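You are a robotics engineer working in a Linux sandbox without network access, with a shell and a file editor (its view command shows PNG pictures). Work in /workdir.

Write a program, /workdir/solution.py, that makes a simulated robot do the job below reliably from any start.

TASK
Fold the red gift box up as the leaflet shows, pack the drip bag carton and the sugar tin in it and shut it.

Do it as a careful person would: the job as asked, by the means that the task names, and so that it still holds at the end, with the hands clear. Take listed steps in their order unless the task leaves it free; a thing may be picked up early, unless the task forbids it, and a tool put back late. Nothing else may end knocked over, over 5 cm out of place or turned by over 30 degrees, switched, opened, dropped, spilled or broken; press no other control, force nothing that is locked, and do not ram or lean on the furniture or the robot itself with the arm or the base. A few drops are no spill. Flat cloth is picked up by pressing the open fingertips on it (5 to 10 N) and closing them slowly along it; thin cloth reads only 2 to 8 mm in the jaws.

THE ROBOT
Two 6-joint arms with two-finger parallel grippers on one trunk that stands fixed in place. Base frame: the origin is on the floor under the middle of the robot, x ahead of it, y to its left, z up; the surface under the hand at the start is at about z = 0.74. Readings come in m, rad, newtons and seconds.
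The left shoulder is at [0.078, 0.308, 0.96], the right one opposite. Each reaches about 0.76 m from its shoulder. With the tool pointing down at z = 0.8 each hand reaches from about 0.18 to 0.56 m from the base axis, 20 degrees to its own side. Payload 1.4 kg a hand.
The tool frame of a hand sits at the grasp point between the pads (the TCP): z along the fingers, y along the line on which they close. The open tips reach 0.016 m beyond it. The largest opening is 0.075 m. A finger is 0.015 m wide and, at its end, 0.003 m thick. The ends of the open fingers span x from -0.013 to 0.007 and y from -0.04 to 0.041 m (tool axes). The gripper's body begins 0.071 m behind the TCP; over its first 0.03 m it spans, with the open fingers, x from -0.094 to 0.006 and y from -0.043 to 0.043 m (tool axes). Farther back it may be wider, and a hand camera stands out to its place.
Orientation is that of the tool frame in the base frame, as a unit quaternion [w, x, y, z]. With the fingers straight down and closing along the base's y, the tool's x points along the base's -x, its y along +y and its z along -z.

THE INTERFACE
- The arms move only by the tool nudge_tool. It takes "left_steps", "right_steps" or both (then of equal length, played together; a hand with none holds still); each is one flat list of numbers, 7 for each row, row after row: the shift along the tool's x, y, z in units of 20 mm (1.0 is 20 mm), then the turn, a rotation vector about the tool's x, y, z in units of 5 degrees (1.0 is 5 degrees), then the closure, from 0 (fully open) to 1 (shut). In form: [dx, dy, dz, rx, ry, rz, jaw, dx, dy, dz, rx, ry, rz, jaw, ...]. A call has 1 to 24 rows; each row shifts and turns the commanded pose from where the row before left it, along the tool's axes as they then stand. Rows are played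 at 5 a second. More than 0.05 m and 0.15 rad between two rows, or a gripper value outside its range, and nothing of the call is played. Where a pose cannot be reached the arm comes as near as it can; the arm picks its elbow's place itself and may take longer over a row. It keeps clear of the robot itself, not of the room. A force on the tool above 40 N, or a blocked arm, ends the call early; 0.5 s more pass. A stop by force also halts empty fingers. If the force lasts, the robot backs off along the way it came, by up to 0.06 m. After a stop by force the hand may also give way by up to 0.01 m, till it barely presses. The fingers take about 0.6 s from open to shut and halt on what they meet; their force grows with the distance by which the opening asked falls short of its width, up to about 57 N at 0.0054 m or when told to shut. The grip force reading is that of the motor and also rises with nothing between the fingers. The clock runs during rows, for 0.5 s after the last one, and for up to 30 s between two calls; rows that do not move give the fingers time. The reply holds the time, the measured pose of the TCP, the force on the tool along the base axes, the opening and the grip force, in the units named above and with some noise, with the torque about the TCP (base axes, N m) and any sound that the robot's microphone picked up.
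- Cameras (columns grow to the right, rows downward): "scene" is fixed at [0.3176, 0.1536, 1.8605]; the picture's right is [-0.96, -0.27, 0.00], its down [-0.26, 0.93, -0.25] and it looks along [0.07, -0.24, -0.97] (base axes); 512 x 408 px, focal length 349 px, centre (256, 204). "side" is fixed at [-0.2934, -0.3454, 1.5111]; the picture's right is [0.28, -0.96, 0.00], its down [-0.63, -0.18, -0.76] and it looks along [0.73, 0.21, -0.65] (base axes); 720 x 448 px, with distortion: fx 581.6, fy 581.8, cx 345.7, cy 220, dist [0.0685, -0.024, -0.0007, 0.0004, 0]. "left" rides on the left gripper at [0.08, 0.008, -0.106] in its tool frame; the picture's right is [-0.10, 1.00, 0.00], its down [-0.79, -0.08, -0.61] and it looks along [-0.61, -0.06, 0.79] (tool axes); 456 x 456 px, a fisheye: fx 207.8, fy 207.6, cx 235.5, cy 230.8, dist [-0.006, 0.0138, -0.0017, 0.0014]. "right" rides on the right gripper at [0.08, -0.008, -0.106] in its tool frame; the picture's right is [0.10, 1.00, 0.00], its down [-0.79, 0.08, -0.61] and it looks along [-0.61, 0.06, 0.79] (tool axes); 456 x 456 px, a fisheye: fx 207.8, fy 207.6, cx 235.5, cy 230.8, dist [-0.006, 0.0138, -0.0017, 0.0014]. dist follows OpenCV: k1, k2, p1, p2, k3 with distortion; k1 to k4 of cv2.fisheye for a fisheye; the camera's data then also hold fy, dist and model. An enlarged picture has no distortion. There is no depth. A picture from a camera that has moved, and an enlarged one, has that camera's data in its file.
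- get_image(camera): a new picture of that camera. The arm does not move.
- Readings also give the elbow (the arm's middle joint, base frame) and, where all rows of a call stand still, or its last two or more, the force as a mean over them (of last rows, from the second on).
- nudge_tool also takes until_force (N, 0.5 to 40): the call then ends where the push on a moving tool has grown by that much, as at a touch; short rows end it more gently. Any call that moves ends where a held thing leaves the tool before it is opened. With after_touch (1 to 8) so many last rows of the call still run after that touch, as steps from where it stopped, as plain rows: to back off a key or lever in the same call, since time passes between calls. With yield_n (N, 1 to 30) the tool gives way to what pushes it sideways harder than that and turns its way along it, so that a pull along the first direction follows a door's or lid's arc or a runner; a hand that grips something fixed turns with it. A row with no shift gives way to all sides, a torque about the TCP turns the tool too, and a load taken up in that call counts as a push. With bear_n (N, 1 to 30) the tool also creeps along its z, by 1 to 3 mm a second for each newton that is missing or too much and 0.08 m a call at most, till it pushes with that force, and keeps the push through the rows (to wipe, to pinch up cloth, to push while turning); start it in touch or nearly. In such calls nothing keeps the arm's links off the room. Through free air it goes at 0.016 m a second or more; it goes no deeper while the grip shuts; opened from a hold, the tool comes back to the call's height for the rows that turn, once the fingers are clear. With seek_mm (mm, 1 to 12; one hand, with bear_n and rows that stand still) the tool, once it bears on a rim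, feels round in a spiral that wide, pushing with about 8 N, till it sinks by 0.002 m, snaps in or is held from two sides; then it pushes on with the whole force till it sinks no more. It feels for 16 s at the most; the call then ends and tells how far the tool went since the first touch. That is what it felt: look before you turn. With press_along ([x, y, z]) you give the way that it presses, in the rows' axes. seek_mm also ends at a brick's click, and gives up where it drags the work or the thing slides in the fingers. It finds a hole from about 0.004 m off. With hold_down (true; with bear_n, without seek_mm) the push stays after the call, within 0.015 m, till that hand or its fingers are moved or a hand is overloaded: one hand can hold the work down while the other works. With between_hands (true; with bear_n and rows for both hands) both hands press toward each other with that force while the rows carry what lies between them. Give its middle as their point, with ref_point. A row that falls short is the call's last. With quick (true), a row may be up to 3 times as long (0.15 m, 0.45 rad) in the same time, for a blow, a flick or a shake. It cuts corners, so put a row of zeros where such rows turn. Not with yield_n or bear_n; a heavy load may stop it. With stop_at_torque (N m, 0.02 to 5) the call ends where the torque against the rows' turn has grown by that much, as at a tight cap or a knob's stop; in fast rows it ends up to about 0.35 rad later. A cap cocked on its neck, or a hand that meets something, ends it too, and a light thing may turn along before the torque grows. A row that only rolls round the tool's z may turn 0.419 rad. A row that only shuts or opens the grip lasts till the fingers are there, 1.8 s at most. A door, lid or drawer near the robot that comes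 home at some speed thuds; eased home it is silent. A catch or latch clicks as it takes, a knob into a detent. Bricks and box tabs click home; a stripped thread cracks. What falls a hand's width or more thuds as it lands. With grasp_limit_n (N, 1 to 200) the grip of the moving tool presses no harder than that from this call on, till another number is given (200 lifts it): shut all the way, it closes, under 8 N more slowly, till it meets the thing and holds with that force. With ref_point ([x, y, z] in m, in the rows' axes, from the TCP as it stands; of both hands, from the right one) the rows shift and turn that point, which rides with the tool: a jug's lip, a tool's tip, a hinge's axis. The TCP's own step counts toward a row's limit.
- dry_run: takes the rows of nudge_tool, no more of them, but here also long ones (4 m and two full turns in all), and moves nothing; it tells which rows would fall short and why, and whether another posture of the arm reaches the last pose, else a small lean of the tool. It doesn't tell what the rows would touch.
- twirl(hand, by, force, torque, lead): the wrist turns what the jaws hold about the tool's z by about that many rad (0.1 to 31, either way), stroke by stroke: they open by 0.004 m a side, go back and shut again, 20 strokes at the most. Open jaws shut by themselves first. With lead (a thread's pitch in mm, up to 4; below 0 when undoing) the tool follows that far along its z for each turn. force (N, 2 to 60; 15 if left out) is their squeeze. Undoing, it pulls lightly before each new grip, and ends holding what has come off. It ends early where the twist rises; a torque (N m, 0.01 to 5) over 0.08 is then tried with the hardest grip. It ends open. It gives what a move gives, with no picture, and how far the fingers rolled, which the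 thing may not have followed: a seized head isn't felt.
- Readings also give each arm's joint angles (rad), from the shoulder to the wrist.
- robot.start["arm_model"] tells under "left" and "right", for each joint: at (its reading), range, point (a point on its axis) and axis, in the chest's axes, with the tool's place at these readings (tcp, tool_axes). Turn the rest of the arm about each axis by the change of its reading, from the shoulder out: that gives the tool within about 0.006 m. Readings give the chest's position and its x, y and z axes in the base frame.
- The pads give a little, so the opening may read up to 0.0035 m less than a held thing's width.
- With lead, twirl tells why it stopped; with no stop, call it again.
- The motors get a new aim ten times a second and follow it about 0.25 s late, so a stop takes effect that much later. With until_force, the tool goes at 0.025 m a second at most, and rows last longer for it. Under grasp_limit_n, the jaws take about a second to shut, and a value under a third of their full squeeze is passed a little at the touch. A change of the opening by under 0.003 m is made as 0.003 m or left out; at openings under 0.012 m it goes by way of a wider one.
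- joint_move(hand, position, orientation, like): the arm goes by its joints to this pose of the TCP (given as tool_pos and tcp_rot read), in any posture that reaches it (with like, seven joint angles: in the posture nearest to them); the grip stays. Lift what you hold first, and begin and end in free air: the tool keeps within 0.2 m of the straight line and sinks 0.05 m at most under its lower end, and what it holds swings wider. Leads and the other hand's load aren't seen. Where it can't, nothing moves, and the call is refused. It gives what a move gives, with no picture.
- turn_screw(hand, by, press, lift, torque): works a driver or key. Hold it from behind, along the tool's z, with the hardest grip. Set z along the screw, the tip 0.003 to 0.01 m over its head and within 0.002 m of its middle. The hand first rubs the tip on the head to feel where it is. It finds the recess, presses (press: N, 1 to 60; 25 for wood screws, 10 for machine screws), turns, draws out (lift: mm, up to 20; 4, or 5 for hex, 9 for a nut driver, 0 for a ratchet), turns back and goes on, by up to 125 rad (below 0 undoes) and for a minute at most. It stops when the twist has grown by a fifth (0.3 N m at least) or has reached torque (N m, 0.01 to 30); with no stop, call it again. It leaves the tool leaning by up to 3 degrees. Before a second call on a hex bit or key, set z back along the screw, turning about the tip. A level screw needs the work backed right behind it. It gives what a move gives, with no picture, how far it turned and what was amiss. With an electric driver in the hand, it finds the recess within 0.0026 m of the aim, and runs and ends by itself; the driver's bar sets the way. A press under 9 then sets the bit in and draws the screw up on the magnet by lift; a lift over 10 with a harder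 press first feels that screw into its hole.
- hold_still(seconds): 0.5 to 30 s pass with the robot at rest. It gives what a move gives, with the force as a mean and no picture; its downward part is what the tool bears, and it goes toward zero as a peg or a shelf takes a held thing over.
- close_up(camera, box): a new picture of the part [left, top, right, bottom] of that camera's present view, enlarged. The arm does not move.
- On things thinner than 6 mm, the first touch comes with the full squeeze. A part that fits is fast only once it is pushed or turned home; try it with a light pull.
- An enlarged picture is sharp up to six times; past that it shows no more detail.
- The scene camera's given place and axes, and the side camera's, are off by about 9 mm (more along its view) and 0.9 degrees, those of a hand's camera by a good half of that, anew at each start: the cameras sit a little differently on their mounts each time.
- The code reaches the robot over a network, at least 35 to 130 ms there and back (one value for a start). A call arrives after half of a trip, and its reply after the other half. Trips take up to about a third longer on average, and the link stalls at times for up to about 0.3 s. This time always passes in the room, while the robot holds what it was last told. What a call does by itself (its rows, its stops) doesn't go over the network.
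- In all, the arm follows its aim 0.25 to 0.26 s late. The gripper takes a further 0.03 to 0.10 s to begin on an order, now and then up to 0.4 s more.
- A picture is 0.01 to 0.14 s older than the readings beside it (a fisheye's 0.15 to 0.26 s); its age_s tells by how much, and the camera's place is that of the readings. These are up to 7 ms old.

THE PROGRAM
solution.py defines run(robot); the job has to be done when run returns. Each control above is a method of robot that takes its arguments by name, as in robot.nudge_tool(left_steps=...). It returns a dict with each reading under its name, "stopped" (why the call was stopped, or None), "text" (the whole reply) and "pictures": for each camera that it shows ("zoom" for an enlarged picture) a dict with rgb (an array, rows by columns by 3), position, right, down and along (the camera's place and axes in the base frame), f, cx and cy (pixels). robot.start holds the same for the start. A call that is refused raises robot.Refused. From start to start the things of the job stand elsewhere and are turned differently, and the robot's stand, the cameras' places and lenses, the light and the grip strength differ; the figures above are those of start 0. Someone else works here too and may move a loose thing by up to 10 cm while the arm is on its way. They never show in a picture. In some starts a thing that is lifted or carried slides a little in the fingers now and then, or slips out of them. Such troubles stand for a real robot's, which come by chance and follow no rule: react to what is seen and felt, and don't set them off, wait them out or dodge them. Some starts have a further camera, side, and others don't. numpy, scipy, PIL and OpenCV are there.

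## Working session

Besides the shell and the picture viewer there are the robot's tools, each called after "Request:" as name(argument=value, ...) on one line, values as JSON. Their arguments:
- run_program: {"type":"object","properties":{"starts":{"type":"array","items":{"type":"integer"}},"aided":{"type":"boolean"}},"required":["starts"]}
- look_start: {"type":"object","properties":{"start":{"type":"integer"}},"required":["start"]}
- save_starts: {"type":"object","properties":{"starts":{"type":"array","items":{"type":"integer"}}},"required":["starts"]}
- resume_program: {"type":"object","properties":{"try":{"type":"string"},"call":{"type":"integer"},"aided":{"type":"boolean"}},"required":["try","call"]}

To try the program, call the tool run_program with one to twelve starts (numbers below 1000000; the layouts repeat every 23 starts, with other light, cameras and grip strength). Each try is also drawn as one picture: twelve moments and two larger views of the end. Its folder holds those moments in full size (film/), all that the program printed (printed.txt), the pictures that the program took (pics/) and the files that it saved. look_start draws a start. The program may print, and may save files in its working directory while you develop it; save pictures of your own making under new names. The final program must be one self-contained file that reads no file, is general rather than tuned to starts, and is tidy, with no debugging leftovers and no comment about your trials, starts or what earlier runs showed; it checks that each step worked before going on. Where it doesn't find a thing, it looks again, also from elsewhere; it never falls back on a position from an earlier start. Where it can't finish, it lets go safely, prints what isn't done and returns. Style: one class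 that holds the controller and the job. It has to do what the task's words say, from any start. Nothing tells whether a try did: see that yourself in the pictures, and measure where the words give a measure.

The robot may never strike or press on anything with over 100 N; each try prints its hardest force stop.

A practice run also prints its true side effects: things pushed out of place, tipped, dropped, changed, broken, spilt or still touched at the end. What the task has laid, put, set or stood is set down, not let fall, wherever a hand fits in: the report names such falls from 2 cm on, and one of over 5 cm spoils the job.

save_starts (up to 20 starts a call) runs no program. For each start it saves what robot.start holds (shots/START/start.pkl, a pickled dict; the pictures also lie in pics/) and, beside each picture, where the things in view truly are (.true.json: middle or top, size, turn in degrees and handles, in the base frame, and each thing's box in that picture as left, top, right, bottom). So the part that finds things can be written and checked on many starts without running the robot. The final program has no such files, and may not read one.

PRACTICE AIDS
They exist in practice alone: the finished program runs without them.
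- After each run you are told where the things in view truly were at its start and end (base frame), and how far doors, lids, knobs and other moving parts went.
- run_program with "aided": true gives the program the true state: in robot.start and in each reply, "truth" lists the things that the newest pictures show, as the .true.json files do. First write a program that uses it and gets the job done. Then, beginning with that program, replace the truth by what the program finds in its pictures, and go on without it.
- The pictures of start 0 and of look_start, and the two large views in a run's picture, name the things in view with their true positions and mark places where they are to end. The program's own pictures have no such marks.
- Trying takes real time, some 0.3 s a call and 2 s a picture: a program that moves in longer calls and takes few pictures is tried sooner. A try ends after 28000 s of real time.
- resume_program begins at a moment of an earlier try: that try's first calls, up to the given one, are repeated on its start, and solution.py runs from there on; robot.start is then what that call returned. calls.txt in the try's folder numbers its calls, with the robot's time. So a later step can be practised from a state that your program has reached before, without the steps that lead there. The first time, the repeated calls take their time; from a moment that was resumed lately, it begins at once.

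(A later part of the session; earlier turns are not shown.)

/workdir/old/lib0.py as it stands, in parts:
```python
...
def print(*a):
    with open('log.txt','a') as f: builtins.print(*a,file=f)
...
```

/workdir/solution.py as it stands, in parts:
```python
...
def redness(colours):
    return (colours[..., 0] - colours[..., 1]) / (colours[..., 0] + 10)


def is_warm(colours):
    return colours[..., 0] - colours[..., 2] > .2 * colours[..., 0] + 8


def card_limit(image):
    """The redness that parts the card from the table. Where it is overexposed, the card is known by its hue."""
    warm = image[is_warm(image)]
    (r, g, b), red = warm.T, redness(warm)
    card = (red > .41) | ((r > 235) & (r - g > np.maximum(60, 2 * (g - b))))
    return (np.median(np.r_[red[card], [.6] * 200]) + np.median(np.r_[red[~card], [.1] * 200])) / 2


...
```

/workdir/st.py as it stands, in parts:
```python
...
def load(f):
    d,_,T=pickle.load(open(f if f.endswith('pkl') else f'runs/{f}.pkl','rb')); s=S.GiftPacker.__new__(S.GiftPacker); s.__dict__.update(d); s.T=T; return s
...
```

```bash
cd /workdir && cat src/d_see.py
```

```text
# ---------------------------------------------------------------- pictures

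def redness(colours):
    return (colours[..., 0] - colours[..., 1]) / (colours[..., 0] + 10)


def is_warm(colours):
    return colours[..., 0] - colours[..., 2] > .2 * colours[..., 0] + 8


def card_limit(image):
    """The redness that parts the card from the table. Where it is overexposed, the card is known by its hue."""
    warm = image[is_warm(image)]
    (r, g, b), red = warm.T, redness(warm)
    card = (red > .41) | ((r > 235) & (r - g > np.maximum(60, 2 * (g - b))))
    return (np.median(np.r_[red[card], [.6] * 200]) + np.median(np.r_[red[~card], [.1] * 200])) / 2


def make_view(picture):
    image = cv2.GaussianBlur(np.asarray(picture['rgb'], np.float32), (0, 0), .7)
    return SimpleNamespace(
        image=image, limit=card_limit(image), p=np.array(picture['position']) * 1000,
        R=from_axes(picture['right'], picture['down'], picture['along']),
        focus=np.array([picture['f'], picture.get('fy', picture['f'])]),
        centre=np.array([picture['cx'], picture['cy']]) - .5,
        fisheye=np.r_[np.array(picture['dist'])[::-1], 1] if picture.get('model') == 'fisheye' else None)


def through_lens(view, local):
    if view.fisheye is None:
        return local[..., :2] / np.maximum(local[..., 2:], 1) * view.focus + view.centre
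    radius = norm(local[..., :2]) + 1e-9
    angle = np.arctan2(radius, local[..., 2])
    scale = angle * np.polyval(view.fisheye, angle ** 2) / radius
    return local[..., :2] * scale[..., None] * view.focus + view.centre


def project(view, points):
    return through_lens(view, (points - view.p) @ view.R)


def pick(image, pixels):
    pixels = np.clip(pixels, -9, 9999).astype(np.float32)
    return cv2.remap(image, pixels[..., 0], pixels[..., 1], cv2.INTER_LINEAR)


def silhouette(view, points, faces):
    mask = np.zeros(view.image.shape[:2], np.uint8)
    for side in (-HALF, 0, HALF):
        pixels = np.round(np.clip(project(view, points + side * faces), -999, 1999) * 8).astype(np.int32)
        for outline in np.split(pixels, np.nonzero(np.diff(OWNER))[0] + 1):
            cv2.fillPoly(mask, [outline], 1, shift=3)
    return mask


def find_outline(view, placed, reach):
    """Where the card's outline lies in a view, within so many pixels of where the model has it.

    Gives the rim points found, how many pixels each lies farther out, and the pixels for each mm moved.
    """
    points, outward, faces = rims(placed)
    mask = silhouette(view, points, faces)
    _, normals, gains = edge_motion(view, points, outward, faces)
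    points = points + HALF * np.sign(dot(gains, faces))[:, None] * faces
    pixels = project(view, points)
    index = np.nonzero(~pick(mask, pixels[:, None] + normals[:, None] * np.arange(2, 6)[:, None]).any(1))[0]
    if not len(index):
        return index, points[index], np.zeros(0), gains[index]

    steps = np.arange(-reach - 4, reach + 4.1, .5)
    colours = pick(view.image, pixels[index, None] + normals[index, None] * steps[:, None])
    red = redness(colours)
    ground = (red < view.limit) & (is_warm(colours) | (colours[..., 0] > 120))
    mean = np.full((1, 8), 1 / 8, np.float32)
    within = cv2.filter2D(np.clip((red - view.limit) / .08, -1, 1).astype(np.float32), -1, mean, anchor=(7, 0))
    beyond = cv2.filter2D(ground.astype(np.float32) * 2 - 1, -1, mean, anchor=(0, 0))
    best = (within + beyond - .4 * abs(steps) / (reach + 1))[:, 8:-8].argmax(1) + 8
    rows = np.arange(len(index))
    across = colours[rows[:, None], best[:, None] + np.arange(-7, 8)]
    across = across - across[:, -2:].mean(1, keepdims=True)
    card = across[:, :2].mean(1, keepdims=True)
    share = np.clip(dot(across, card) / (dot(card, card) + 1e-6), 0, 1)
    good = (within[rows, best] > .5) & (beyond[rows, best] > .5)
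    index = index[good]
    return index, points[index], (steps[best] + (share.sum(1) - 7.5) / 2)[good], gains[index]


def seen_edges(view, placed):
    """The rim points at which a face of the card ends in a view: their numbers, places, pixels, the outward
    direction in the picture, and the pixels along that for each mm moved."""
    points, outward, faces = rims(placed)
    turns, shifts = map(np.array, zip(*placed.values()))
    eyes = (view.p - shifts)[:, None] @ turns
    facing = np.sign(eyes[:, 0, 2])
    points = points + HALF * facing[OWNER, None] * faces + CREASED[:, None] * outward
    ends = ~CREASED | (facing[OWNER] < facing[BEYOND])
    index = np.nonzero(ends & (abs(dot(unit(view.p - points), faces)) > .06))[0]
    local = (points[index] - shifts[:, None]) @ turns
    share = local[..., 2:] / (local[..., 2:] - eyes[..., 2:])
    hidden = (share[..., 0] > 0) & (panel_at(local + share * (eyes - local)) == np.arange(len(turns))[:, None])
    index = index[~hidden.any(0)]
    return index, points[index], *edge_motion(view, points[index], outward[index], faces[index])


def edge_motion(view, points, outward, faces):
    pixels = project(view, points)
    slopes = np.stack([project(view, points + step) - pixels for step in np.eye(3) / 10], -1) * 10
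    normals = unit(dot(slopes, cross(outward, faces)[:, None]))[:, ::-1] * [1, -1]
    normals *= np.sign(dot(dot(slopes, outward[:, None]), normals))[:, None]
    return pixels, normals, (slopes * normals[..., None]).sum(1)


def edge_strength(view, pixels, normals, steps):
    """From 0 to 1, how plainly red card ends at these steps along the normals; and the change of colour there."""
    inner, outer = [pick(view.image, pixels[:, None] + normals[:, None] * (steps + off)[:, None])
                    for off in (-1.3, 1.3)]
    contrast = (redness(inner) - redness(outer)) / .2 + norm(inner - outer) / (norm(inner + outer) + 40) / .2
    return np.clip((redness(inner) - view.limit) / .08 + 1, 0, 1) * np.tanh(contrast.clip(0)), norm(inner - outer)


def find_edges(view, placed, reach):
    """Like find_outline, for all the edges of a partly folded box."""
    index, points, pixels, normals, gains = seen_edges(view, placed)
    steps, rows = np.arange(-reach - 1.5, reach + 1.6, .5), np.arange(len(index))
    strength, change = edge_strength(view, pixels, normals, steps)
    peaks = (change >= np.roll(change, 1, 1)) & (change >= np.roll(change, -1, 1))
    best = (strength * peaks - .3 * abs(steps) / (reach + 1))[:, 3:-3].argmax(1) + 3
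    before, peak, after = [change[rows, best + off] for off in (-1, 0, 1)]
    good = peaks[rows, best] & (strength[rows, best] > .45)
    misses = steps[best] + (after - before) / (2 * peak - before - after + 1e-6) / 4
    return index[good], points[good], misses[good], gains[good]


def shadow(view, placed, scale):
    """The box's silhouette in a picture that is smaller by this factor."""
    mask = np.zeros(np.array(view.image.shape[:2]) // scale, np.float32)
    for name, (R, t) in placed.items():
        pixels = (project(view, PANELS[name].outline @ R[:, :2].T + t) + .5) / scale - .5
        cv2.fillPoly(mask, [np.round(np.clip(pixels, -999, 1999) * 8).astype(np.int32)], 1, shift=3)
    return mask


def evidence_of_card(view, scale):
    red = np.clip((redness(view.image) - view.limit) / .05, -1, 1).astype(np.float32)
    return cv2.resize(red, (red.shape[1] // scale, red.shape[0] // scale), interpolation=cv2.INTER_AREA)


def edge_support(view, placed):
    """How plainly, from 0 to 1, each edge point that should show in a view does so."""
    _, _, pixels, normals, _ = seen_edges(view, placed)
    return edge_strength(view, pixels, normals, np.array([-1.5, 0, 1.5]))[0].max(1)


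def likeness(box, views):
    """How well the edges and the silhouette of the box agree with the views."""
    placed = frames(box)
    return sum((edge_support(view, placed) - .45).sum() + (shadow(view, placed, 3) * view.evidence).sum() / 10
               for view in views)


def scan_angle(box, name, views):
    """The angle of one crease at which the box looks most like the views."""
    return max([box[name], *np.arange(*SWINGS[name.split()[-1]], 3.)],
               key=lambda angle: likeness({**box, name: angle}, views) - min(abs(angle - box[name]) / 4, 6))


def scan_pose(box, view, most):
    """The box, shifted and turned by up to so much, so that it covers the red of a view from above best."""
    evidence, options = np.pad(evidence_of_card(view, 3), 60, constant_values=-.3), []
    for turn in range(-most, most + 1, 2):
        mask = shadow(view, frames({**box, 'yaw': box['yaw'] + turn}), 3)
        _, score, _, shift = cv2.minMaxLoc(cv2.matchTemplate(evidence, mask, cv2.TM_CCORR))
        options.append((score - abs(turn) / 2, turn, shift))
    _, turn, shift = max(options)
    pixel = project(view, np.array([box['x'], box['y'], box['z']])) + 3 * (np.array(shift) - 60)
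    ray = view.R @ [*(pixel - view.centre) / view.focus, 1]
    x, y, _ = view.p + ray * (box['z'] - view.p[2]) / ray[2]
    return {**box, 'x': x, 'y': y, 'yaw': box['yaw'] + turn}


def mismatch(box, view):
    """The area, in square cm, over which the box's silhouette and the red of a view plainly differ."""
    red = cv2.morphologyEx((evidence_of_card(view, 1) > 0).astype(np.uint8), cv2.MORPH_CLOSE, np.ones((7, 7)))
    mask, patches = shadow(view, frames(box), 1), cv2.findContours(red, cv2.RETR_EXTERNAL, cv2.CHAIN_APPROX_SIMPLE)[0]
    red = cv2.drawContours(0 * red, sorted(patches, key=cv2.contourArea)[-1:], -1, 1, -1)
    odd = cv2.morphologyEx((red != mask).astype(np.uint8), cv2.MORPH_OPEN, np.ones((5, 5)))
    return odd.sum() * ((view.p[2] - box['z']) / view.focus[0] / 10) ** 2


def fit_box(box, spread, views, reaches=(12, 8, 5, 3, 2), find=find_outline):
    """Fits the figures named in spread, and the cameras within their own spread, to the card's outline.

    Gives the box and the doubt left in each figure. The views are corrected in place.
    """
    box, keys = dict(box), list(spread)
    prior = np.concatenate([[spread[key] for key in keys]] + [view.spread for view in views]) ** -2.
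    total = np.zeros(len(prior))
    for reach in reaches:
        placed, rows, misses = frames(box), [], []
        for n, view in enumerate(views):
            index, points, miss, gains = find(view, placed, reach)
            row = np.zeros((len(index), len(prior)))
            for i, key in enumerate(keys):
                row[:, i] = dot(gains, motion(placed, key, points, index))
            row[:, len(keys) + 6 * n:][:, :6] = -np.c_[gains, cross(points - view.p, gains)]
            view.support = (abs(miss) < 1).sum()
            rows.append(row)
            misses.append(miss)
        J, miss = np.concatenate(rows), np.concatenate(misses)
        step = np.zeros(len(prior))
        for scale in np.geomspace(reach, reach / 4, 5):
            weights = 1 / (1 + ((miss - J @ step) / scale) ** 2) ** 2 / (1 + 2 * scale) ** 2
            information = (J.T * weights) @ J + np.diag(prior)
            step = np.linalg.solve(information, J.T @ (weights * miss) - prior * total)
        total += step
        for key, change in zip(keys, step):
            box[key] += change
        for view, change in zip(views, step[len(keys):].reshape(-1, 6)):
            view.p, view.R = view.p + change[:3], rot(change[3:]) @ view.R
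    return box, np.linalg.inv(information)


def fit_folded(box, views, loose, free):
    """Fits the pose of the box and its free creases. The loose ones may be far from where they are expected."""
    def refine(box, views, spread, *reaches):
        return fit_box(box, spread, views, reaches, find_edges)[0]

    views = [SimpleNamespace(**vars(view), evidence=evidence_of_card(view, 3)) for view in views]
    pose = dict(x=6, y=6, yaw=3)
    box = refine(scan_pose(box, views[0], 20), views[:1], pose, 8, 5, 3)
    refine(box, views[1:], {}, 8, 5, 3)
    for _ in range(2):
        for name in loose:
            box[name] = scan_angle(box, name, views)
        box = refine(box, views, {**pose, **dict.fromkeys(free, 4), **dict.fromkeys(loose, 10)}, 10, 6, 4, 3, 2)
    return likeness(box, views), box


def camera_spread(shift, turn):
    return np.repeat([shift, np.radians(turn)], 3)


def grid_around(p, half, cell):
    """Points of a level square."""
    x, y = np.meshgrid(*[np.arange(-half, half + 1., cell)] * 2)
    return np.stack([x, y, 0 * x], -1) + p


def table_grid(z):
    return grid_around([400, 0, z], 680, 4)[:, 70:-30]


def look_up(chart, points):
    """The values of a chart on the table's grid at these points."""
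    return pick(chart, (np.array(points)[..., :2] - table_grid(0)[0, 0, :2]) / 4)


def stamp(grid, *outlines):
    """A mask of polygons on a level grid."""
    mask, cell = np.zeros(grid.shape[:2], np.float32), norm(grid[0, 1] - grid[0, 0])
    for outline in outlines:
        cv2.fillPoly(mask, [np.round((outline - grid[0, 0, :2]) / cell * 8).astype(np.int32)], 1, shift=3)
    return mask


def laid(outline, x, y, yaw):
    return outline @ rz(yaw)[:2, :2].T + [x, y]


def laid_blank(pose, scale=1):
    return [laid(scale * panel.outline, pose['x'], pose['y'], pose['yaw']) for panel in PANELS.values()]


def oblong(length, width):
    return np.array([(-1, -1), (1, -1), (1, 1), (-1, 1)]) * [length / 2, width / 2]


def search_blank(view, z):
    """The place and turn of the flat blank that fit a view best, and how well, from 0 to 1."""
    grid = table_grid(z)
    colours = pick(view.image, project(view, grid))
    evidence = np.where(redness(colours) > view.limit, 1, -1. * is_warm(colours)).astype(np.float32)
    best = (0, 0, 0, 0)
    for yaw in range(-180, 180, 3):
        shape = stamp(grid_around(NONE, 320, 4), *laid_blank(dict(x=0, y=0, yaw=yaw)))
        kernel = 2 * shape - cv2.dilate(shape, np.ones((9, 9)))
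        _, score, _, (i, j) = cv2.minMaxLoc(cv2.filter2D(evidence, -1, kernel, borderType=cv2.BORDER_CONSTANT))
        best = max(best, (score / abs(kernel).sum(), *grid[j, i, :2], yaw))
    return best


def search_thing(view, thing, grid, step, where=True):
    """How well, from 0 to 1, a thing's coloured mark shows on a level grid, and the thing's place and turn."""
    colours = pick(view.image, project(view, grid)) + 10
    tint = np.clip(colours @ thing.tint / colours.sum(-1), *thing.tint_range).astype(np.float32)
    around, best = grid_around(NONE, 72, norm(grid[0, 1] - grid[0, 0])), (0, 0, 0, 0)
    for yaw in range(0, 180, step):
        mark, area = [stamp(around, laid(oblong(*np.add(thing.mark, rim)), 0, 0, yaw)) for rim in (0, 24)]
        kernel = mark - area * mark.sum() / area.sum()
        mean, square = [cv2.filter2D(tint ** power, -1, area / area.sum()) for power in (1, 2)]
        spread = np.sqrt((square - mean ** 2 + (np.ptp(thing.tint_range) / 12) ** 2) * area.sum() * (kernel ** 2).sum())
        _, score, _, (i, j) = cv2.minMaxLoc(cv2.filter2D(tint, -1, kernel) / spread * where)
        best = max(best, (score, j, i, yaw))
    score, j, i, yaw = best

    def lettering(side):
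        face = (grid_around(NONE, 44, 1)[30:-30] + [0, 26 * side, 0]) @ rz(yaw).T + grid[j, i]
        shade = pick(view.image[..., 1], project(view, face))
        strokes = cv2.morphologyEx(shade, cv2.MORPH_BLACKHAT, np.ones((13, 13)))
        return np.percentile(strokes, 75) * np.percentile(abs(np.diff(shade)), 75)

    return score, grid[j, i] + rz(yaw) @ [0, max(-1, 1, key=lettering) * thing.mark_offset, 0], yaw


def find_table(view, z):
    """Masks on the table's grid: where its bare top is seen, and all that lies between."""
    colours = pick(view.image, project(view, table_grid(z)))
    warmth = np.clip((colours[..., 0] - colours[..., 2]) / (colours[..., 0] + 10) * 600, 0, 255).astype(np.uint8)
    bare = (colours[..., 0] > 0) & (redness(colours) < view.limit)
    top = (bare & (warmth > cv2.threshold(warmth[bare], 0, 1, cv2.THRESH_OTSU)[0])).astype(np.uint8)
    top = cv2.morphologyEx(cv2.medianBlur(top, 5), cv2.MORPH_OPEN, np.ones((9, 9)))
    patches = cv2.findContours(top, cv2.RETR_EXTERNAL, cv2.CHAIN_APPROX_SIMPLE)[0]
    large = [patch for patch in patches if cv2.contourArea(patch) > max(map(cv2.contourArea, patches)) / 5]
    whole = cv2.fillConvexPoly(np.zeros_like(top), cv2.convexHull(np.concatenate(large)), 1)
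    return top & whole, whole


def find_obstacles(covered, box):
    """A mask, with some room around them, of the large things that cover the table beyond the hands."""
    grid = table_grid(0)
    mask = covered & (grid[..., 0] > 480) & (cv2.dilate(stamp(grid, *laid_blank(box)), np.ones((7, 7))) == 0)
    mask = cv2.morphologyEx(mask.astype(np.float32), cv2.MORPH_OPEN, np.ones((5, 5)))
    _, patches, figures, _ = cv2.connectedComponentsWithStats(mask.astype(np.uint8))
    return cv2.dilate(mask * (figures[patches, cv2.CC_STAT_AREA] > 800), np.ones((9, 9)))


def finger_ends(opening):
    return np.array([[5.8, side * (opening / 2 + 1.7), -1.5] for side in (-1, 1)])


def find_finger_ends(view, camera, opening):
    """The pixels at which the two open fingers end, in an enlarged picture of the hand's own camera."""
    warmth = view.image[..., 0] - view.image[..., 2]
    dark = (warmth < np.maximum(.5 * cv2.dilate(warmth, np.ones((31, 31))), 15)).astype(np.float32)
    found = []
    for side, end in zip((-1, 1), finger_ends(opening)):
        corners = end + [[0, 0, 0], [0, 4 * side, -20], [0, -1.7 * side, -20], [-25, -1.7 * side, -20]]
        pixels = through_lens(view, (corners - camera[0]) @ camera[1])
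        shape = np.zeros((61, 61), np.float32)
        cv2.fillConvexPoly(shape, cv2.convexHull((pixels - pixels[0] + 30).astype(np.int32)), 1)
        score = cv2.filter2D(dark, -1, shape / shape.sum() - (1 - shape) / (1 - shape).sum() * 2)
        rows, columns = np.indices(score.shape)
        score[np.hypot(columns - pixels[0, 0], rows - pixels[0, 1]) > .17 * view.focus[0]] = -1
        _, best, _, (u, v) = cv2.minMaxLoc(score)
        near = (dark > 0) & (abs(columns - u) < 12) & (abs(rows - v) < 15)
        if best < .45 or not near.any():
            return None
        top = rows[near].min()
        found.append([columns[near & (rows < top + 4)].mean(), top - .5])
    return np.array(found)
```

```bash
cd /workdir && python - <<'E'
import cv2,glob,json,numpy as np
fs=sorted(glob.glob('runs/120_start241/pics/*_zoom.png'))[-15:]
ims=[]
for f in fs:
    im=cv2.imread(f); j=json.load(open(f[:-3]+'json'))
    im=cv2.resize(im,(320,320)); cv2.putText(im,f[-12:-9],(5,20),0,.6,(255,255,0),2); ims.append(im)
ims=ims[:10]
cv2.imwrite('/tmp/s.png',np.vstack([np.hstack(ims[i:i+5]) for i in (0,5)]))
E
cat src/k_lid.py; cat tv.py | head -50
```

```text
    # ------------------------------------------------------------ the lid

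    def on_tuck(self, arm, lid, tuck=0., opening=0, away=0., press=0., step=12):
        """A waypoint that has the tuck flap between the fingers, from this arm's side."""
        placed = frames({**self.box, 'lid': lid, 'tuck': tuck})
        R, t = placed['tuck']
        camera, slope = 90 + 90 * arm.sign, min(self.box['back'] + lid + tuck, 170 - .55 * opening)
        twist = rz(arm.sign * max(0, 108 - slope) * .45)
        turn = rz(self.box['yaw']) @ rx(slope - 90) @ twist @ tool(camera, camera, 63)
        p = R @ [-45 * arm.sign, 238, 0] + t - away * turn[:, 2]
        return way(p, turn, opening, -press * placed['lid'][0][:, 1], step)

    def hold_lid_upright(self, arm):
        """Takes the tuck flap and draws the lid forward by it, while the other hand holds the box down by a corner."""
        other, lid, tuck = self.other(arm), self.box['lid'], self.box['tuck']
        self.hold_down(other, self.beside(other, 91, -26, 62), self.sided(other, -152, -62, 42), (0, 0, -14), 110)
        entry = self.on_tuck(arm, lid, tuck, 65)
        self.move(arm, *self.reach(arm, entry.p, entry.R, entry.opening, 150))
        self.move(arm, *[self.on_tuck(arm, angle, tuck, gap) for angle, gap in np.linspace((lid, 65), (18, 20), 6)])
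        self.box['lid'] = 18
        self.pinch(arm)
        self.move(arm, self.on_tuck(arm, 18, tuck, press=7, step=6))

    def let_lid_go(self, arm, lid, tuck):
        self.move(arm, self.on_tuck(arm, lid, tuck, press=2), way(opening=30, rest=4),
                  self.on_tuck(arm, lid, tuck, 30, 130))
        self.box.update(lid=lid, tuck=tuck)

    def fold_wing(self, attempt, arm):
        def turn(a):
            return self.sided(arm, *[np.interp(a, [0, 130], ends) for ends in ((-100, -150), (-10, -70), (63, 63))])

        name = f'{arm.name} wing'
        self.hold_lid_upright(self.other(arm))
        self.stand_by(arm)
        self.move(arm, *self.reach(arm, self.against(name, -35, 45, 170, turn(0)).p, turn(0)))
        self.overfold(arm, name, 34, 170, turn, start=-10, goal=161 + 2 * attempt, force=2.5, dwell=5, increase=.3)
        self.stand_by(arm, 150)
        self.let_lid_go(self.other(arm), 5, self.box['tuck'])

    def fold_tuck(self, attempt):
        """Bends the tuck flap little past square, as its spring is what will hold the lid shut."""
        arm = self.left
        self.hold_lid_upright(arm)
        self.move(arm, *[self.on_tuck(arm, 18 - .42 * tuck, tuck, press=6) for tuck in np.linspace(15, 104, 7)])
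        self.wait(5)
        self.move(arm, self.on_tuck(arm, -15, 80, press=2))
        self.let_lid_go(arm, -3, 56)

    def on_lid(self, name, radius, lid, tuck, tilt, opening, force=(0, 0), away=0.):
        """A waypoint that has the right hand's lower finger on the tuck flap, or its upper finger on the lid."""
        R = rz(self.box['yaw']) @ rx(tilt) @ tool(0, 0, 20)
        panel, t = frames({**self.box, 'back': 91, 'lid': lid, 'tuck': tuck})[name]
        across = R[:, 1] * np.sign(R[2, 1]) * (opening if name == 'tuck' else -opening) / 2
        p = panel @ (PANELS[name].crease + [0, radius, -HALF - away]) + t
        return way(p + across, R, opening, self.along(0, *force), 6)

    def astride(self, lid, *rest):
        """A waypoint with one finger on the tuck flap and the other level with the lid."""
        normal, hinge = self.along(0, -cos(lid + 1), -sin(lid + 1)), self.on_lid('lid', 0, lid, *rest).p
        near, far = [(self.on_lid('tuck', radius, lid, *rest).p - hinge) @ normal for radius in (0, 1)]
        return self.on_lid('tuck', min(36, near / (near - far)), lid, *rest)

    def back_box(self, force):
        behind = self.against('back', 90, 48, 0, self.sided(self.left, -70, 12, 48))
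        self.move(self.left, *self.reach(self.left, behind.p + self.along(0, 12), behind.R, height=150), behind)
        self.settle(self.left)
        self.move(self.left, way(force=self.along(0, -force)))

    def lead_tuck_in(self, start, tuck):
        """One finger steers the tuck flap in behind the front wall, while its fellow brings the lid down."""
        def steering():
            for lid, flap, *hand in TUCKING:
                self.follow_box()
                self.box.update(lid=lid, tuck=flap)
                yield self.astride(lid, flap, *hand)

        first = np.array([start, tuck, np.interp(start, [0, 35], [12, 27])])
        above = self.on_lid('tuck', 36, *first, 42, away=20)
        lowering = np.linspace(first + [0, 8, 0], [35, max(tuck, 72), 27], 6)[1:]
        self.move(self.right, *self.reach(self.right, above.p, above.R, 42, 150), self.on_lid('tuck', 36, *first, 42),
                  *[self.on_lid('tuck', 36, *angles, 42, (0, -1)) for angles in lowering])
        self.box.update(back=91, lid=35, tuck=lowering[-1, 1])
        self.back_box(2)
        self.trace(self.right, steering())

    def shut_lid(self, attempt):
        left, right = self.arms
        lid, tuck = self.box['lid'] + self.box['back'] - 91, self.box['tuck']
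        if is_tucked(self.box):
            self.back_box(0)
            above = self.on_lid('lid', 78, lid, tuck, 30, 44, away=15)
            self.move(right, *self.reach(right, above.p, above.R, 44, 150))
        else:
            self.lead_tuck_in(lid, tuck)
        for lid, tilt, force in ((70, 30, 2), (74, 18, 2), (80, 10, 2), (86, 6, 3)):
            self.move(right, self.on_lid('lid', 78, lid, 90, tilt, 44, (0, -force)))
        self.move(left, way(step=4), way(left.p + self.along(0, 15), step=6))
        self.box.update(lid=90, tuck=90)
        if self.felt(right)[2] > right.p[2] + 12:
            raise Setback('the lid does not go down')
        self.move(right, self.on_lid('lid', 78, 89, 90, 5, 44, (0, -12)))
        self.wait(8)
        self.move(right, *self.rise(right, 140))
import os; os.environ['OMP_NUM_THREADS']=os.environ['OPENBLAS_NUM_THREADS']='1'
from vs import *
import time,sys
from multiprocessing import Pool
cv2.setNumThreads(1)
def short(n): return ''.join(w[0] for w in n.split()).upper() if ' ' in n else n
def H(b,n):
    R,t=frames(b)[n]; p=PANELS[n]; return (R@(p.crease+p.length*p.out)+t)[2]-b['z']
def one(d):
    prev=dict.fromkeys(PANELS,0); est=None; E=[]; t0=time.time(); out=d[-2:]+':'; lat=set()
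    for f in sorted(glob.glob(d+'/look*.pkl')):
        views,guess,truth,goal=loadlook(f)
        for sd in ('left','right'):
            if truth[sd+' outer']>86 and truth[sd+' top']>80: lat.add(sd)
        shut='shutting' in goal
        hid=[k for k in PANELS if k=='floor' or k.split()[0] in lat and 'wing' not in k or shut and ('wing' in k or k=='tuck')]
        if os.environ.get('NH'): hid=['floor']
        loose=[k for k in PANELS if guess[k]!=prev[k] and k not in hid]; firm=[k for k in PANELS if k not in hid+loose]
        g={**guess,**{k:est[k] for k in PANELS if est and guess[k]==prev[k]}}
        sc,est=fit_folded({**g,**{k:prev[k] for k in loose}} if os.environ.get('PREV') else g,views,loose,firm,12)
        if os.environ.get('ALL'): sc,est=fit_folded(est,views,[k for k in PANELS if k not in hid],[],12)
        prev=truth; m=mismatch(est,views[0]); o='m%.0f '%m if m>3 else ''
        e={k:wrap(est[k]-truth[k]) for k in est if k not in hid}; E.append([e.get(k,0) for k in ('x','y','yaw','front','back','lid','tuck')])
        for k in ('tuck','left inner','right inner'):
            if k not in hid and abs(H(est,k)-H(truth,k))>4.5: o+=f'h{short(k)}={H(est,k):.0f}/{H(truth,k):.0f} '
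        o+=' '.join(f'{short(k)}={est[k]:.0f}/{truth[k]:.0f}' for k in e if abs(e[k])>(3 if k in ('x','y') else 2.6 if k in ('yaw','front','back') else 4 if k=='lid' else 15 if k[-3:] in('top','ner') else 6))
        if o: out+=f' [{f[-6:-4]}] {o[:90]}'
    return out[:500]+' t %.1f'%((time.time()-t0)/len(E))
    '\n   med %s mad %s t %.1f'%(np.median(E,0),np.median(abs(E-np.median(E,0)),0),(time.time()-t0)/len(E))
ds=[d for pat in sys.argv[1:] for d in sorted(glob.glob(f'runs/{pat}*'))]
for o in Pool(2).imap(one,ds): print(o)
```

View /tmp/s.png

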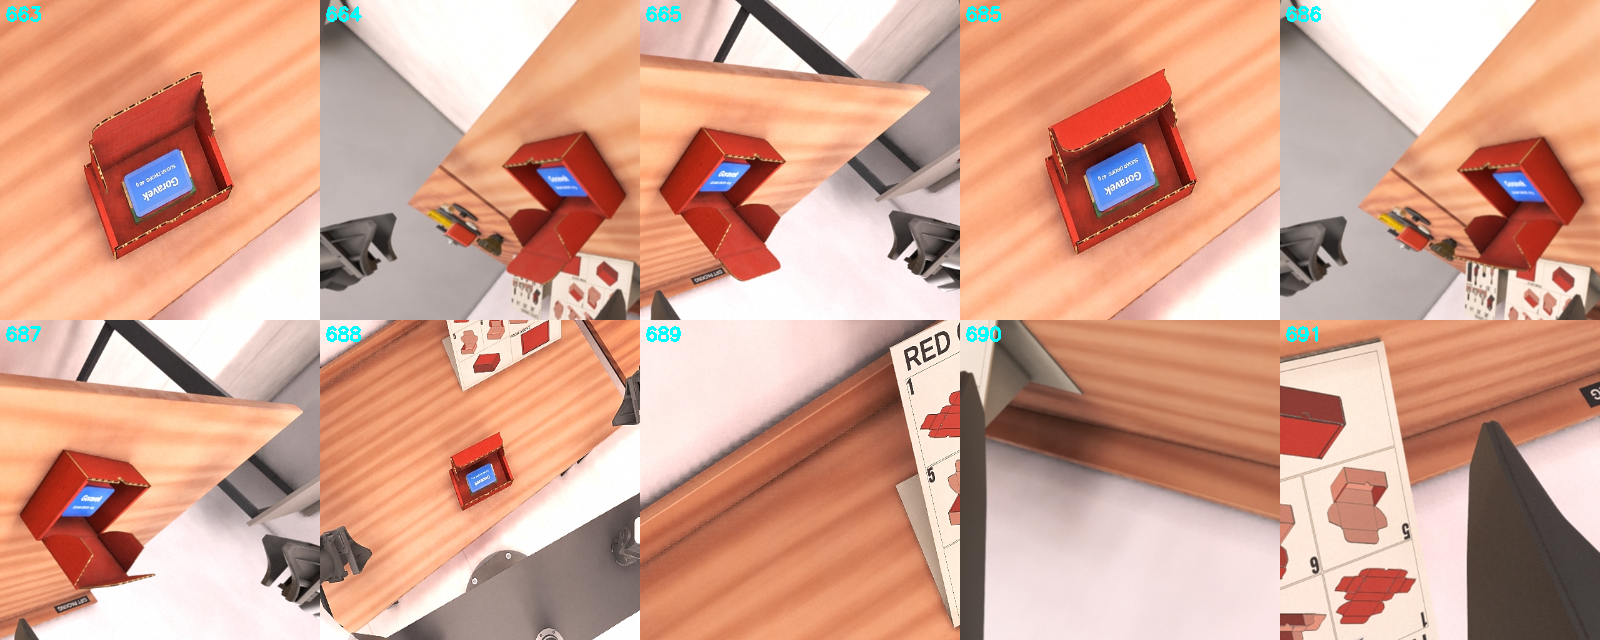

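```bash
cd /workdir && cat > /tmp/v.py <<'E'
import sys; sys.path.insert(0,'/workdir')
from solution import *
import json,glob
def load(f):
    j=json.load(open(f[:-3]+'json')); j['rgb']=cv2.imread(f)[...,::-1]
    return j
if __name__=='__main__':
    print(json.load(open('runs/120_start241/pics/685_zoom.json')))
    out=[]
    for n in (663,685,686,688):
        p=load(f'runs/120_start241/pics/{n}_zoom.png'); im=cv2.GaussianBlur(np.asarray(p['rgb'],np.float32),(0,0),.7)
        lim=card_limit(im); red=redness(im)
        print(n,im.shape,round(lim,3),np.histogram(red[is_warm(im)],np.arange(0,.95,.05))[0]//100)
        out.append(cv2.resize((np.clip((red-lim)/.05,-1,1)*127+127).astype(np.uint8),(320,320)))
    cv2.imwrite('/tmp/s.png',np.hstack(out))
E
python /tmp/v.py
```

```text
{'position': [0.1833, 0.1423, 1.8243], 'right': [-0.3914, -0.9202, 0.0], 'down': [-0.8915, 0.3792, -0.2477], 'along': [0.2279, -0.0969, -0.9688], 'f': 1200.7, 'cx': 224.7, 'cy': 236.9, 'age_s': 0.126}
663 (408, 512, 3) 0.427 [  0   0   0  58 349 405 622 162   6   5   6  18 173  54   9   1   0   0]
685 (408, 512, 3) 0.375 [  0   0   0  62 351 411 615 159   6   6   8  21  99  72  60   1   0   0]
686 (456, 456, 3) 0.473 [  0   0   6  17 177 269 175  28  10   7   9  16  53  49  74   5   0   0]
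688 (408, 512, 3) 0.344 [  0   0   3  31 137 265 422 248  61   7   6   8  23  16  10   0   0   0]
```

View /tmp/s.png

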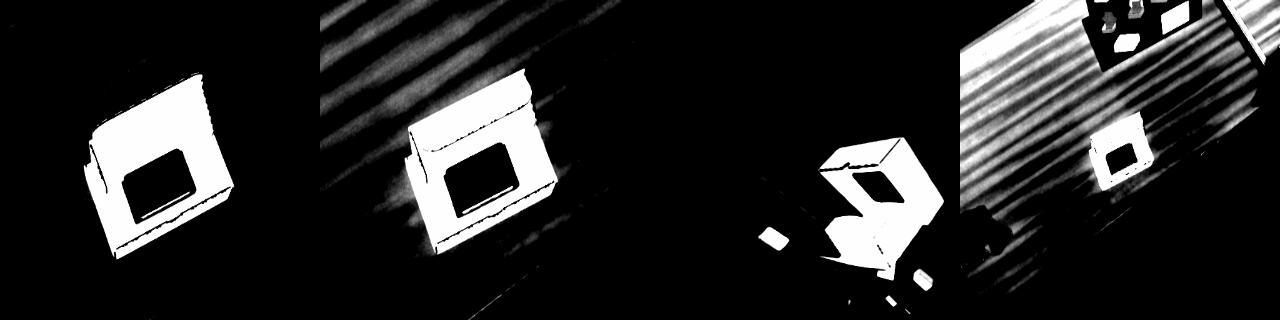

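```bash
cd /workdir; ls shots | wc -l; ls shots | sort -n | tr '\n' ' '; echo; ls shots/1 shots/1/pics; df -h . | tail -1; du -sh runs; for r in 077 082 092 094 097 102 109 110 120; do echo -n "$r:$(ls runs/${r}_*/pics/*zoom.png 2>/dev/null | wc -l) "; done; nproc; python -c "
import json;t=json.load(open('shots/1/pics/000_scene.true.json'));print(str(t)[:500])"
```

```text
23
0 1 2 3 4 5 6 7 8 9 10 11 12 13 14 15 16 17 18 19 20 21 22 
shots/1:
pics
start.pkl

shots/1/pics:
000_left.json
000_left.png
000_left.true.json
000_right.json
000_right.png
000_right.true.json
000_scene.json
000_scene.png
000_scene.true.json
000_side.json
000_side.png
000_side.true.json
/dev/vda        252G   12G   70G  15% /
11G	runs
077:754 082:731 092:1248 094:1125 097:1169 102:1155 109:1267 110:1236 120:1237 2
{'time_s': 0.0, 'things': [{'name': 'red gift box', 'centre': [0.446, -0.007, 0.747], 'size': [0.186, 0.108, 0.003], 'yaw': -59.0, 'tilt': 0, 'foot_top_z': [0.745, 0.748], 'box': [204, 190, 264, 263]}, {'name': 'drip bag carton', 'centre': [0.507, 0.315, 0.754], 'size': [0.1, 0.055, 0.018], 'yaw': -146.0, 'tilt': 0, 'foot_top_z': [0.745, 0.763], 'box': [107, 260, 149, 291]}, {'name': 'red gift box inside', 'top': [0.45, -0.005, 0.748], 'size': [0.142, 0.081], 'yaw': -59.0}, {'name': 'sugar tin',
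```

Request:
save_starts(starts=[5000,5001,5002,5003,5004,5005,5006,5007,5008,5009,5010,5011,5012,5013,5014,5015,5016,5017,5018,5019])

```text
shots/5000: start.pkl, pics/000_scene.true.json, pics/000_right.true.json, pics/000_left.true.json, pics/000_side.true.json
shots/5001: start.pkl, pics/000_scene.true.json, pics/000_right.true.json, pics/000_left.true.json, pics/000_side.true.json
shots/5002: start.pkl, pics/000_scene.true.json, pics/000_right.true.json, pics/000_left.true.json, pics/000_side.true.json
shots/5003: start.pkl, pics/000_scene.true.json, pics/000_right.true.json, pics/000_left.true.json, pics/000_side.true.json
shots/5004: start.pkl, pics/000_scene.true.json, pics/000_right.true.json, pics/000_left.true.json, pics/000_side.true.json
shots/5005: start.pkl, pics/000_scene.true.json, pics/000_right.true.json, pics/000_left.true.json, pics/000_side.true.json
shots/5006: start.pkl, pics/000_scene.true.json, pics/000_right.true.json, pics/000_left.true.json, pics/000_side.true.json
shots/5007: start.pkl, pics/000_scene.true.json, pics/000_right.true.json, pics/000_left.true.json, pics/000_side.true.json
shots/5008: start.pkl, pics/000_scene.true.json, pics/000_right.true.json, pics/000_left.true.json, pics/000_side.true.json
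shots/5009: start.pkl, pics/000_scene.true.json, pics/000_right.true.json, pics/000_left.true.json, pics/000_side.true.json
shots/5010: start.pkl, pics/000_scene.true.json, pics/000_right.true.json, pics/000_left.true.json, pics/000_side.true.json
shots/5011: start.pkl, pics/000_scene.true.json, pics/000_right.true.json, pics/000_left.true.json, pics/000_side.true.json
shots/5012: start.pkl, pics/000_scene.true.json, pics/000_right.true.json, pics/000_left.true.json, pics/000_side.true.json
shots/5013: start.pkl, pics/000_scene.true.json, pics/000_right.true.json, pics/000_left.true.json, pics/000_side.true.json
shots/5014: start.pkl, pics/000_scene.true.json, pics/000_right.true.json, pics/000_left.true.json, pics/000_side.true.json
shots/5015: start.pkl, pics/000_scene.true.json, pics/000_right.true.json, pics/000_left.true.json, pics/000_side.true.json
shots/5016: start.pkl, pics/000_scene.true.json, pics/000_right.true.json, pics/000_left.true.json, pics/000_side.true.json
shots/5017: start.pkl, pics/000_scene.true.json, pics/000_right.true.json, pics/000_left.true.json, pics/000_side.true.json
shots/5018: start.pkl, pics/000_scene.true.json, pics/000_right.true.json, pics/000_left.true.json, pics/000_side.true.json
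shots/5019: start.pkl, pics/000_scene.true.json, pics/000_right.true.json, pics/000_left.true.json, pics/000_side.true.json
```

```bash
cd /workdir && cat > lim.py <<'E'
import os; os.environ['OMP_NUM_THREADS']=os.environ['OPENBLAS_NUM_THREADS']='1'
from solution import *
import json,glob,pickle,sys
from multiprocessing import Pool
cv2.setNumThreads(1)
def one(f):
    j=json.load(open(f[:-3]+'json')); im=cv2.GaussianBlur(np.asarray(cv2.imread(f)[...,::-1],np.float32),(0,0),.7)
    kind=('S' if j['position'][2]>1.55 else 'H')+('z' if 'zoom' in f else 'f')
    return f,kind,j['f'],im[::4,::4].round().astype(np.uint8)
if __name__=='__main__':
    fs=[]
    for r in ('077','082','092','094','097','102','109','110','120'):
        for d in sorted(glob.glob(f'runs/{r}_*')):
            z=sorted(glob.glob(d+'/pics/*zoom.png')); fs+=z[::2]
            fs+=sorted(glob.glob(d+'/pics/*scene.png'))[:2]+sorted(glob.glob(d+'/pics/*left.png'))[:10:3]+sorted(glob.glob(d+'/pics/*right.png'))[:10:3]
    pickle.dump(Pool(2).map(one,fs),open('/tmp/lim.pkl','wb')); print(len(fs))
E
time python lim.py; ls runs/120_start241/pics | sed 's/.*_//' | sort | uniq -c
```

```text
5981
     12 left.json
     12 left.png
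     12 right.json
     12 right.png
     12 scene.json
     12 scene.png
      1 side.json
      1 side.png
    104 zoom.json
    104 zoom.png
real	0m40.600s
user	0m43.715s
sys	0m5.292s
```

```bash
cd /workdir && cat > lim2.py <<'E'
from solution import *
import pickle,collections
D=pickle.load(open('/tmp/lim.pkl','rb'))
def old_limit(image):
    warm = image[is_warm(image)]
    (r, g, b), red = warm.T, redness(warm)
    card = (red > .41) | ((r > 235) & (r - g > np.maximum(60, 2 * (g - b))))
    return (np.median(np.r_[red[card], [.6] * 12]) + np.median(np.r_[red[~card], [.1] * 12])) / 2, np.median(np.r_[red[card], [.6] * 12]), np.median(np.r_[red[~card], [.1] * 12])
if __name__=='__main__':
  for kinds in (('Sz','Sf'),('Hz','Hf')):
    S=collections.defaultdict(list)
    for f,k,foc,im in D:
        if k not in kinds: continue
        im=im.astype(np.float32); lim,c,t=old_limit(im); red=redness(im)[is_warm(im)]
        if len(red)>2000 and (red>lim).sum()>300: S[f.split('/')[1][4:].replace('start','')].append((lim,c,t,(abs(red-lim)<.03).mean(),f))
    print(kinds,len(S))
    for name,i,fn in (('low card',1,min),('high table',2,max),('dense',3,max)):
        o=sorted([(fn(v,key=lambda x:x[i]),s) for s,v in S.items()],key=lambda x:x[0][i],reverse=fn is max)[:7]
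        print(' ',name,' | '.join(f'{s}/{x[4].split("/")[-1][:5]} c{x[1]:.2f} t{x[2]:.2f} d{x[3]:.2f}' for x,s in o))
E
python lim2.py
```

```text
('Sz', 'Sf') 95
  low card 41/068_z c0.25 t0.14 d0.21 | 241/068_z c0.32 t0.30 d0.64 | 99/110_z c0.37 t0.01 d0.01 | 120/218_z c0.42 t0.12 d0.01 | 213/205_z c0.42 t0.05 d0.00 | 43/134_z c0.42 t0.01 d0.01 | 49/219_z c0.42 t0.10 d0.01
  high table 241/693_z c0.42 t0.37 d0.51 | 230/000_s c0.57 t0.33 d0.03 | 193/000_s c0.54 t0.33 d0.02 | 239/000_s c0.54 t0.30 d0.01 | 141/000_s c0.62 t0.29 d0.00 | 206/000_s c0.59 t0.28 d0.01 | 41/006_s c0.27 t0.28 d0.52
  dense 241/068_z c0.32 t0.30 d0.64 | 41/000_s c0.29 t0.28 d0.52 | 99/720_z c0.41 t0.07 d0.03 | 167/006_s c0.55 t0.27 d0.03 | 230/000_s c0.57 t0.33 d0.03 | 214/006_s c0.52 t0.26 d0.02 | 92/369_z c0.46 t0.06 d0.02
('Hz', 'Hf') 95
  low card 144/512_z c0.24 t0.20 d0.49 | 41/074_z c0.25 t0.19 d0.44 | 209/552_z c0.25 t0.20 d0.41 | 239/527_z c0.26 t0.25 d0.64 | 141/525_z c0.26 t0.24 d0.60 | 241/543_z c0.30 t0.29 d0.47 | 225/108_z c0.40 t0.09 d0.01
  high table 167/129_l c0.60 t0.34 d0.01 | 241/691_z c0.55 t0.33 d0.04 | 193/046_r c0.57 t0.33 d0.01 | 230/129_l c0.56 t0.32 d0.01 | 141/027_z c0.59 t0.31 d0.01 | 162/142_l c0.68 t0.31 d0.01 | 110/000_r c0.55 t0.31 d0.01
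  dense 239/527_z c0.26 t0.25 d0.64 | 141/525_z c0.26 t0.24 d0.60 | 144/075_z c0.25 t0.21 d0.59 | 41/108_z c0.26 t0.22 d0.48 | 241/543_z c0.30 t0.29 d0.47 | 209/552_z c0.25 t0.20 d0.41 | 230/520_z c0.54 t0.14 d0.06
```

```bash
cd /workdir && cat > /tmp/l3.py <<'E'
import sys; sys.path.insert(0,'/workdir')
from lim2 import *
want=['start99/pics/110','start120/pics/218','start213/pics/205','start43/pics/134','start49/pics/219','start225/pics/108','start99/pics/720','start41/pics/068','start241/pics/068','start144/pics/512','start239/pics/527','start230/pics/520']
out=[]
for w in want:
    f,k,_,im=[d for d in D if w in d[0]][-1]; im=im.astype(np.float32); W=im[is_warm(im)]; red=redness(W)
    h=np.histogram(red,np.arange(-.05,.8,.05))[0]
    print(w[5:].replace('/pics',''),k,' '.join(str(x//10) for x in h))
    out.append(cv2.resize(cv2.imread(f),(200,180)))
cv2.imwrite('/tmp/s.png',np.vstack([np.hstack(out[i:i+6]) for i in (0,6)]))
E
python /tmp/l3.py
```

```text
99/110 Sz 6 157 27 7 3 4 16 110 220 72 0 0 0 0 0 0
120/218 Sz 0 65 188 159 8 3 4 10 191 162 0 0 0 0 0 0
213/205 Sz 0 287 203 5 2 4 4 6 108 305 5 0 0 0 0 0
43/134 Sz 205 63 3 8 3 4 5 13 134 259 12 0 0 0 0 0
49/219 Sz 1 197 305 203 37 5 6 20 160 174 2 0 0 0 0 0
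225/108 Hz 0 0 348 195 19 3 1 2 25 23 0 0 0 0 0 0
99/720 Sz 3 144 70 61 53 19 5 19 83 44 65 16 4 0 0 0
41/068 Sz 0 0 68 217 142 56 20 0 0 0 0 0 0 0 0 0
241/068 Sz 0 6 2 5 14 78 337 569 52 0 0 0 22 39 0 0
144/512 Hz 0 0 0 95 158 239 58 0 0 0 0 0 0 0 0 0
239/527 Hz 0 0 0 0 11 412 412 90 0 0 0 0 0 0 0 0
230/520 Hz 0 6 128 94 81 41 31 37 19 4 36 53 19 21 44 5
```

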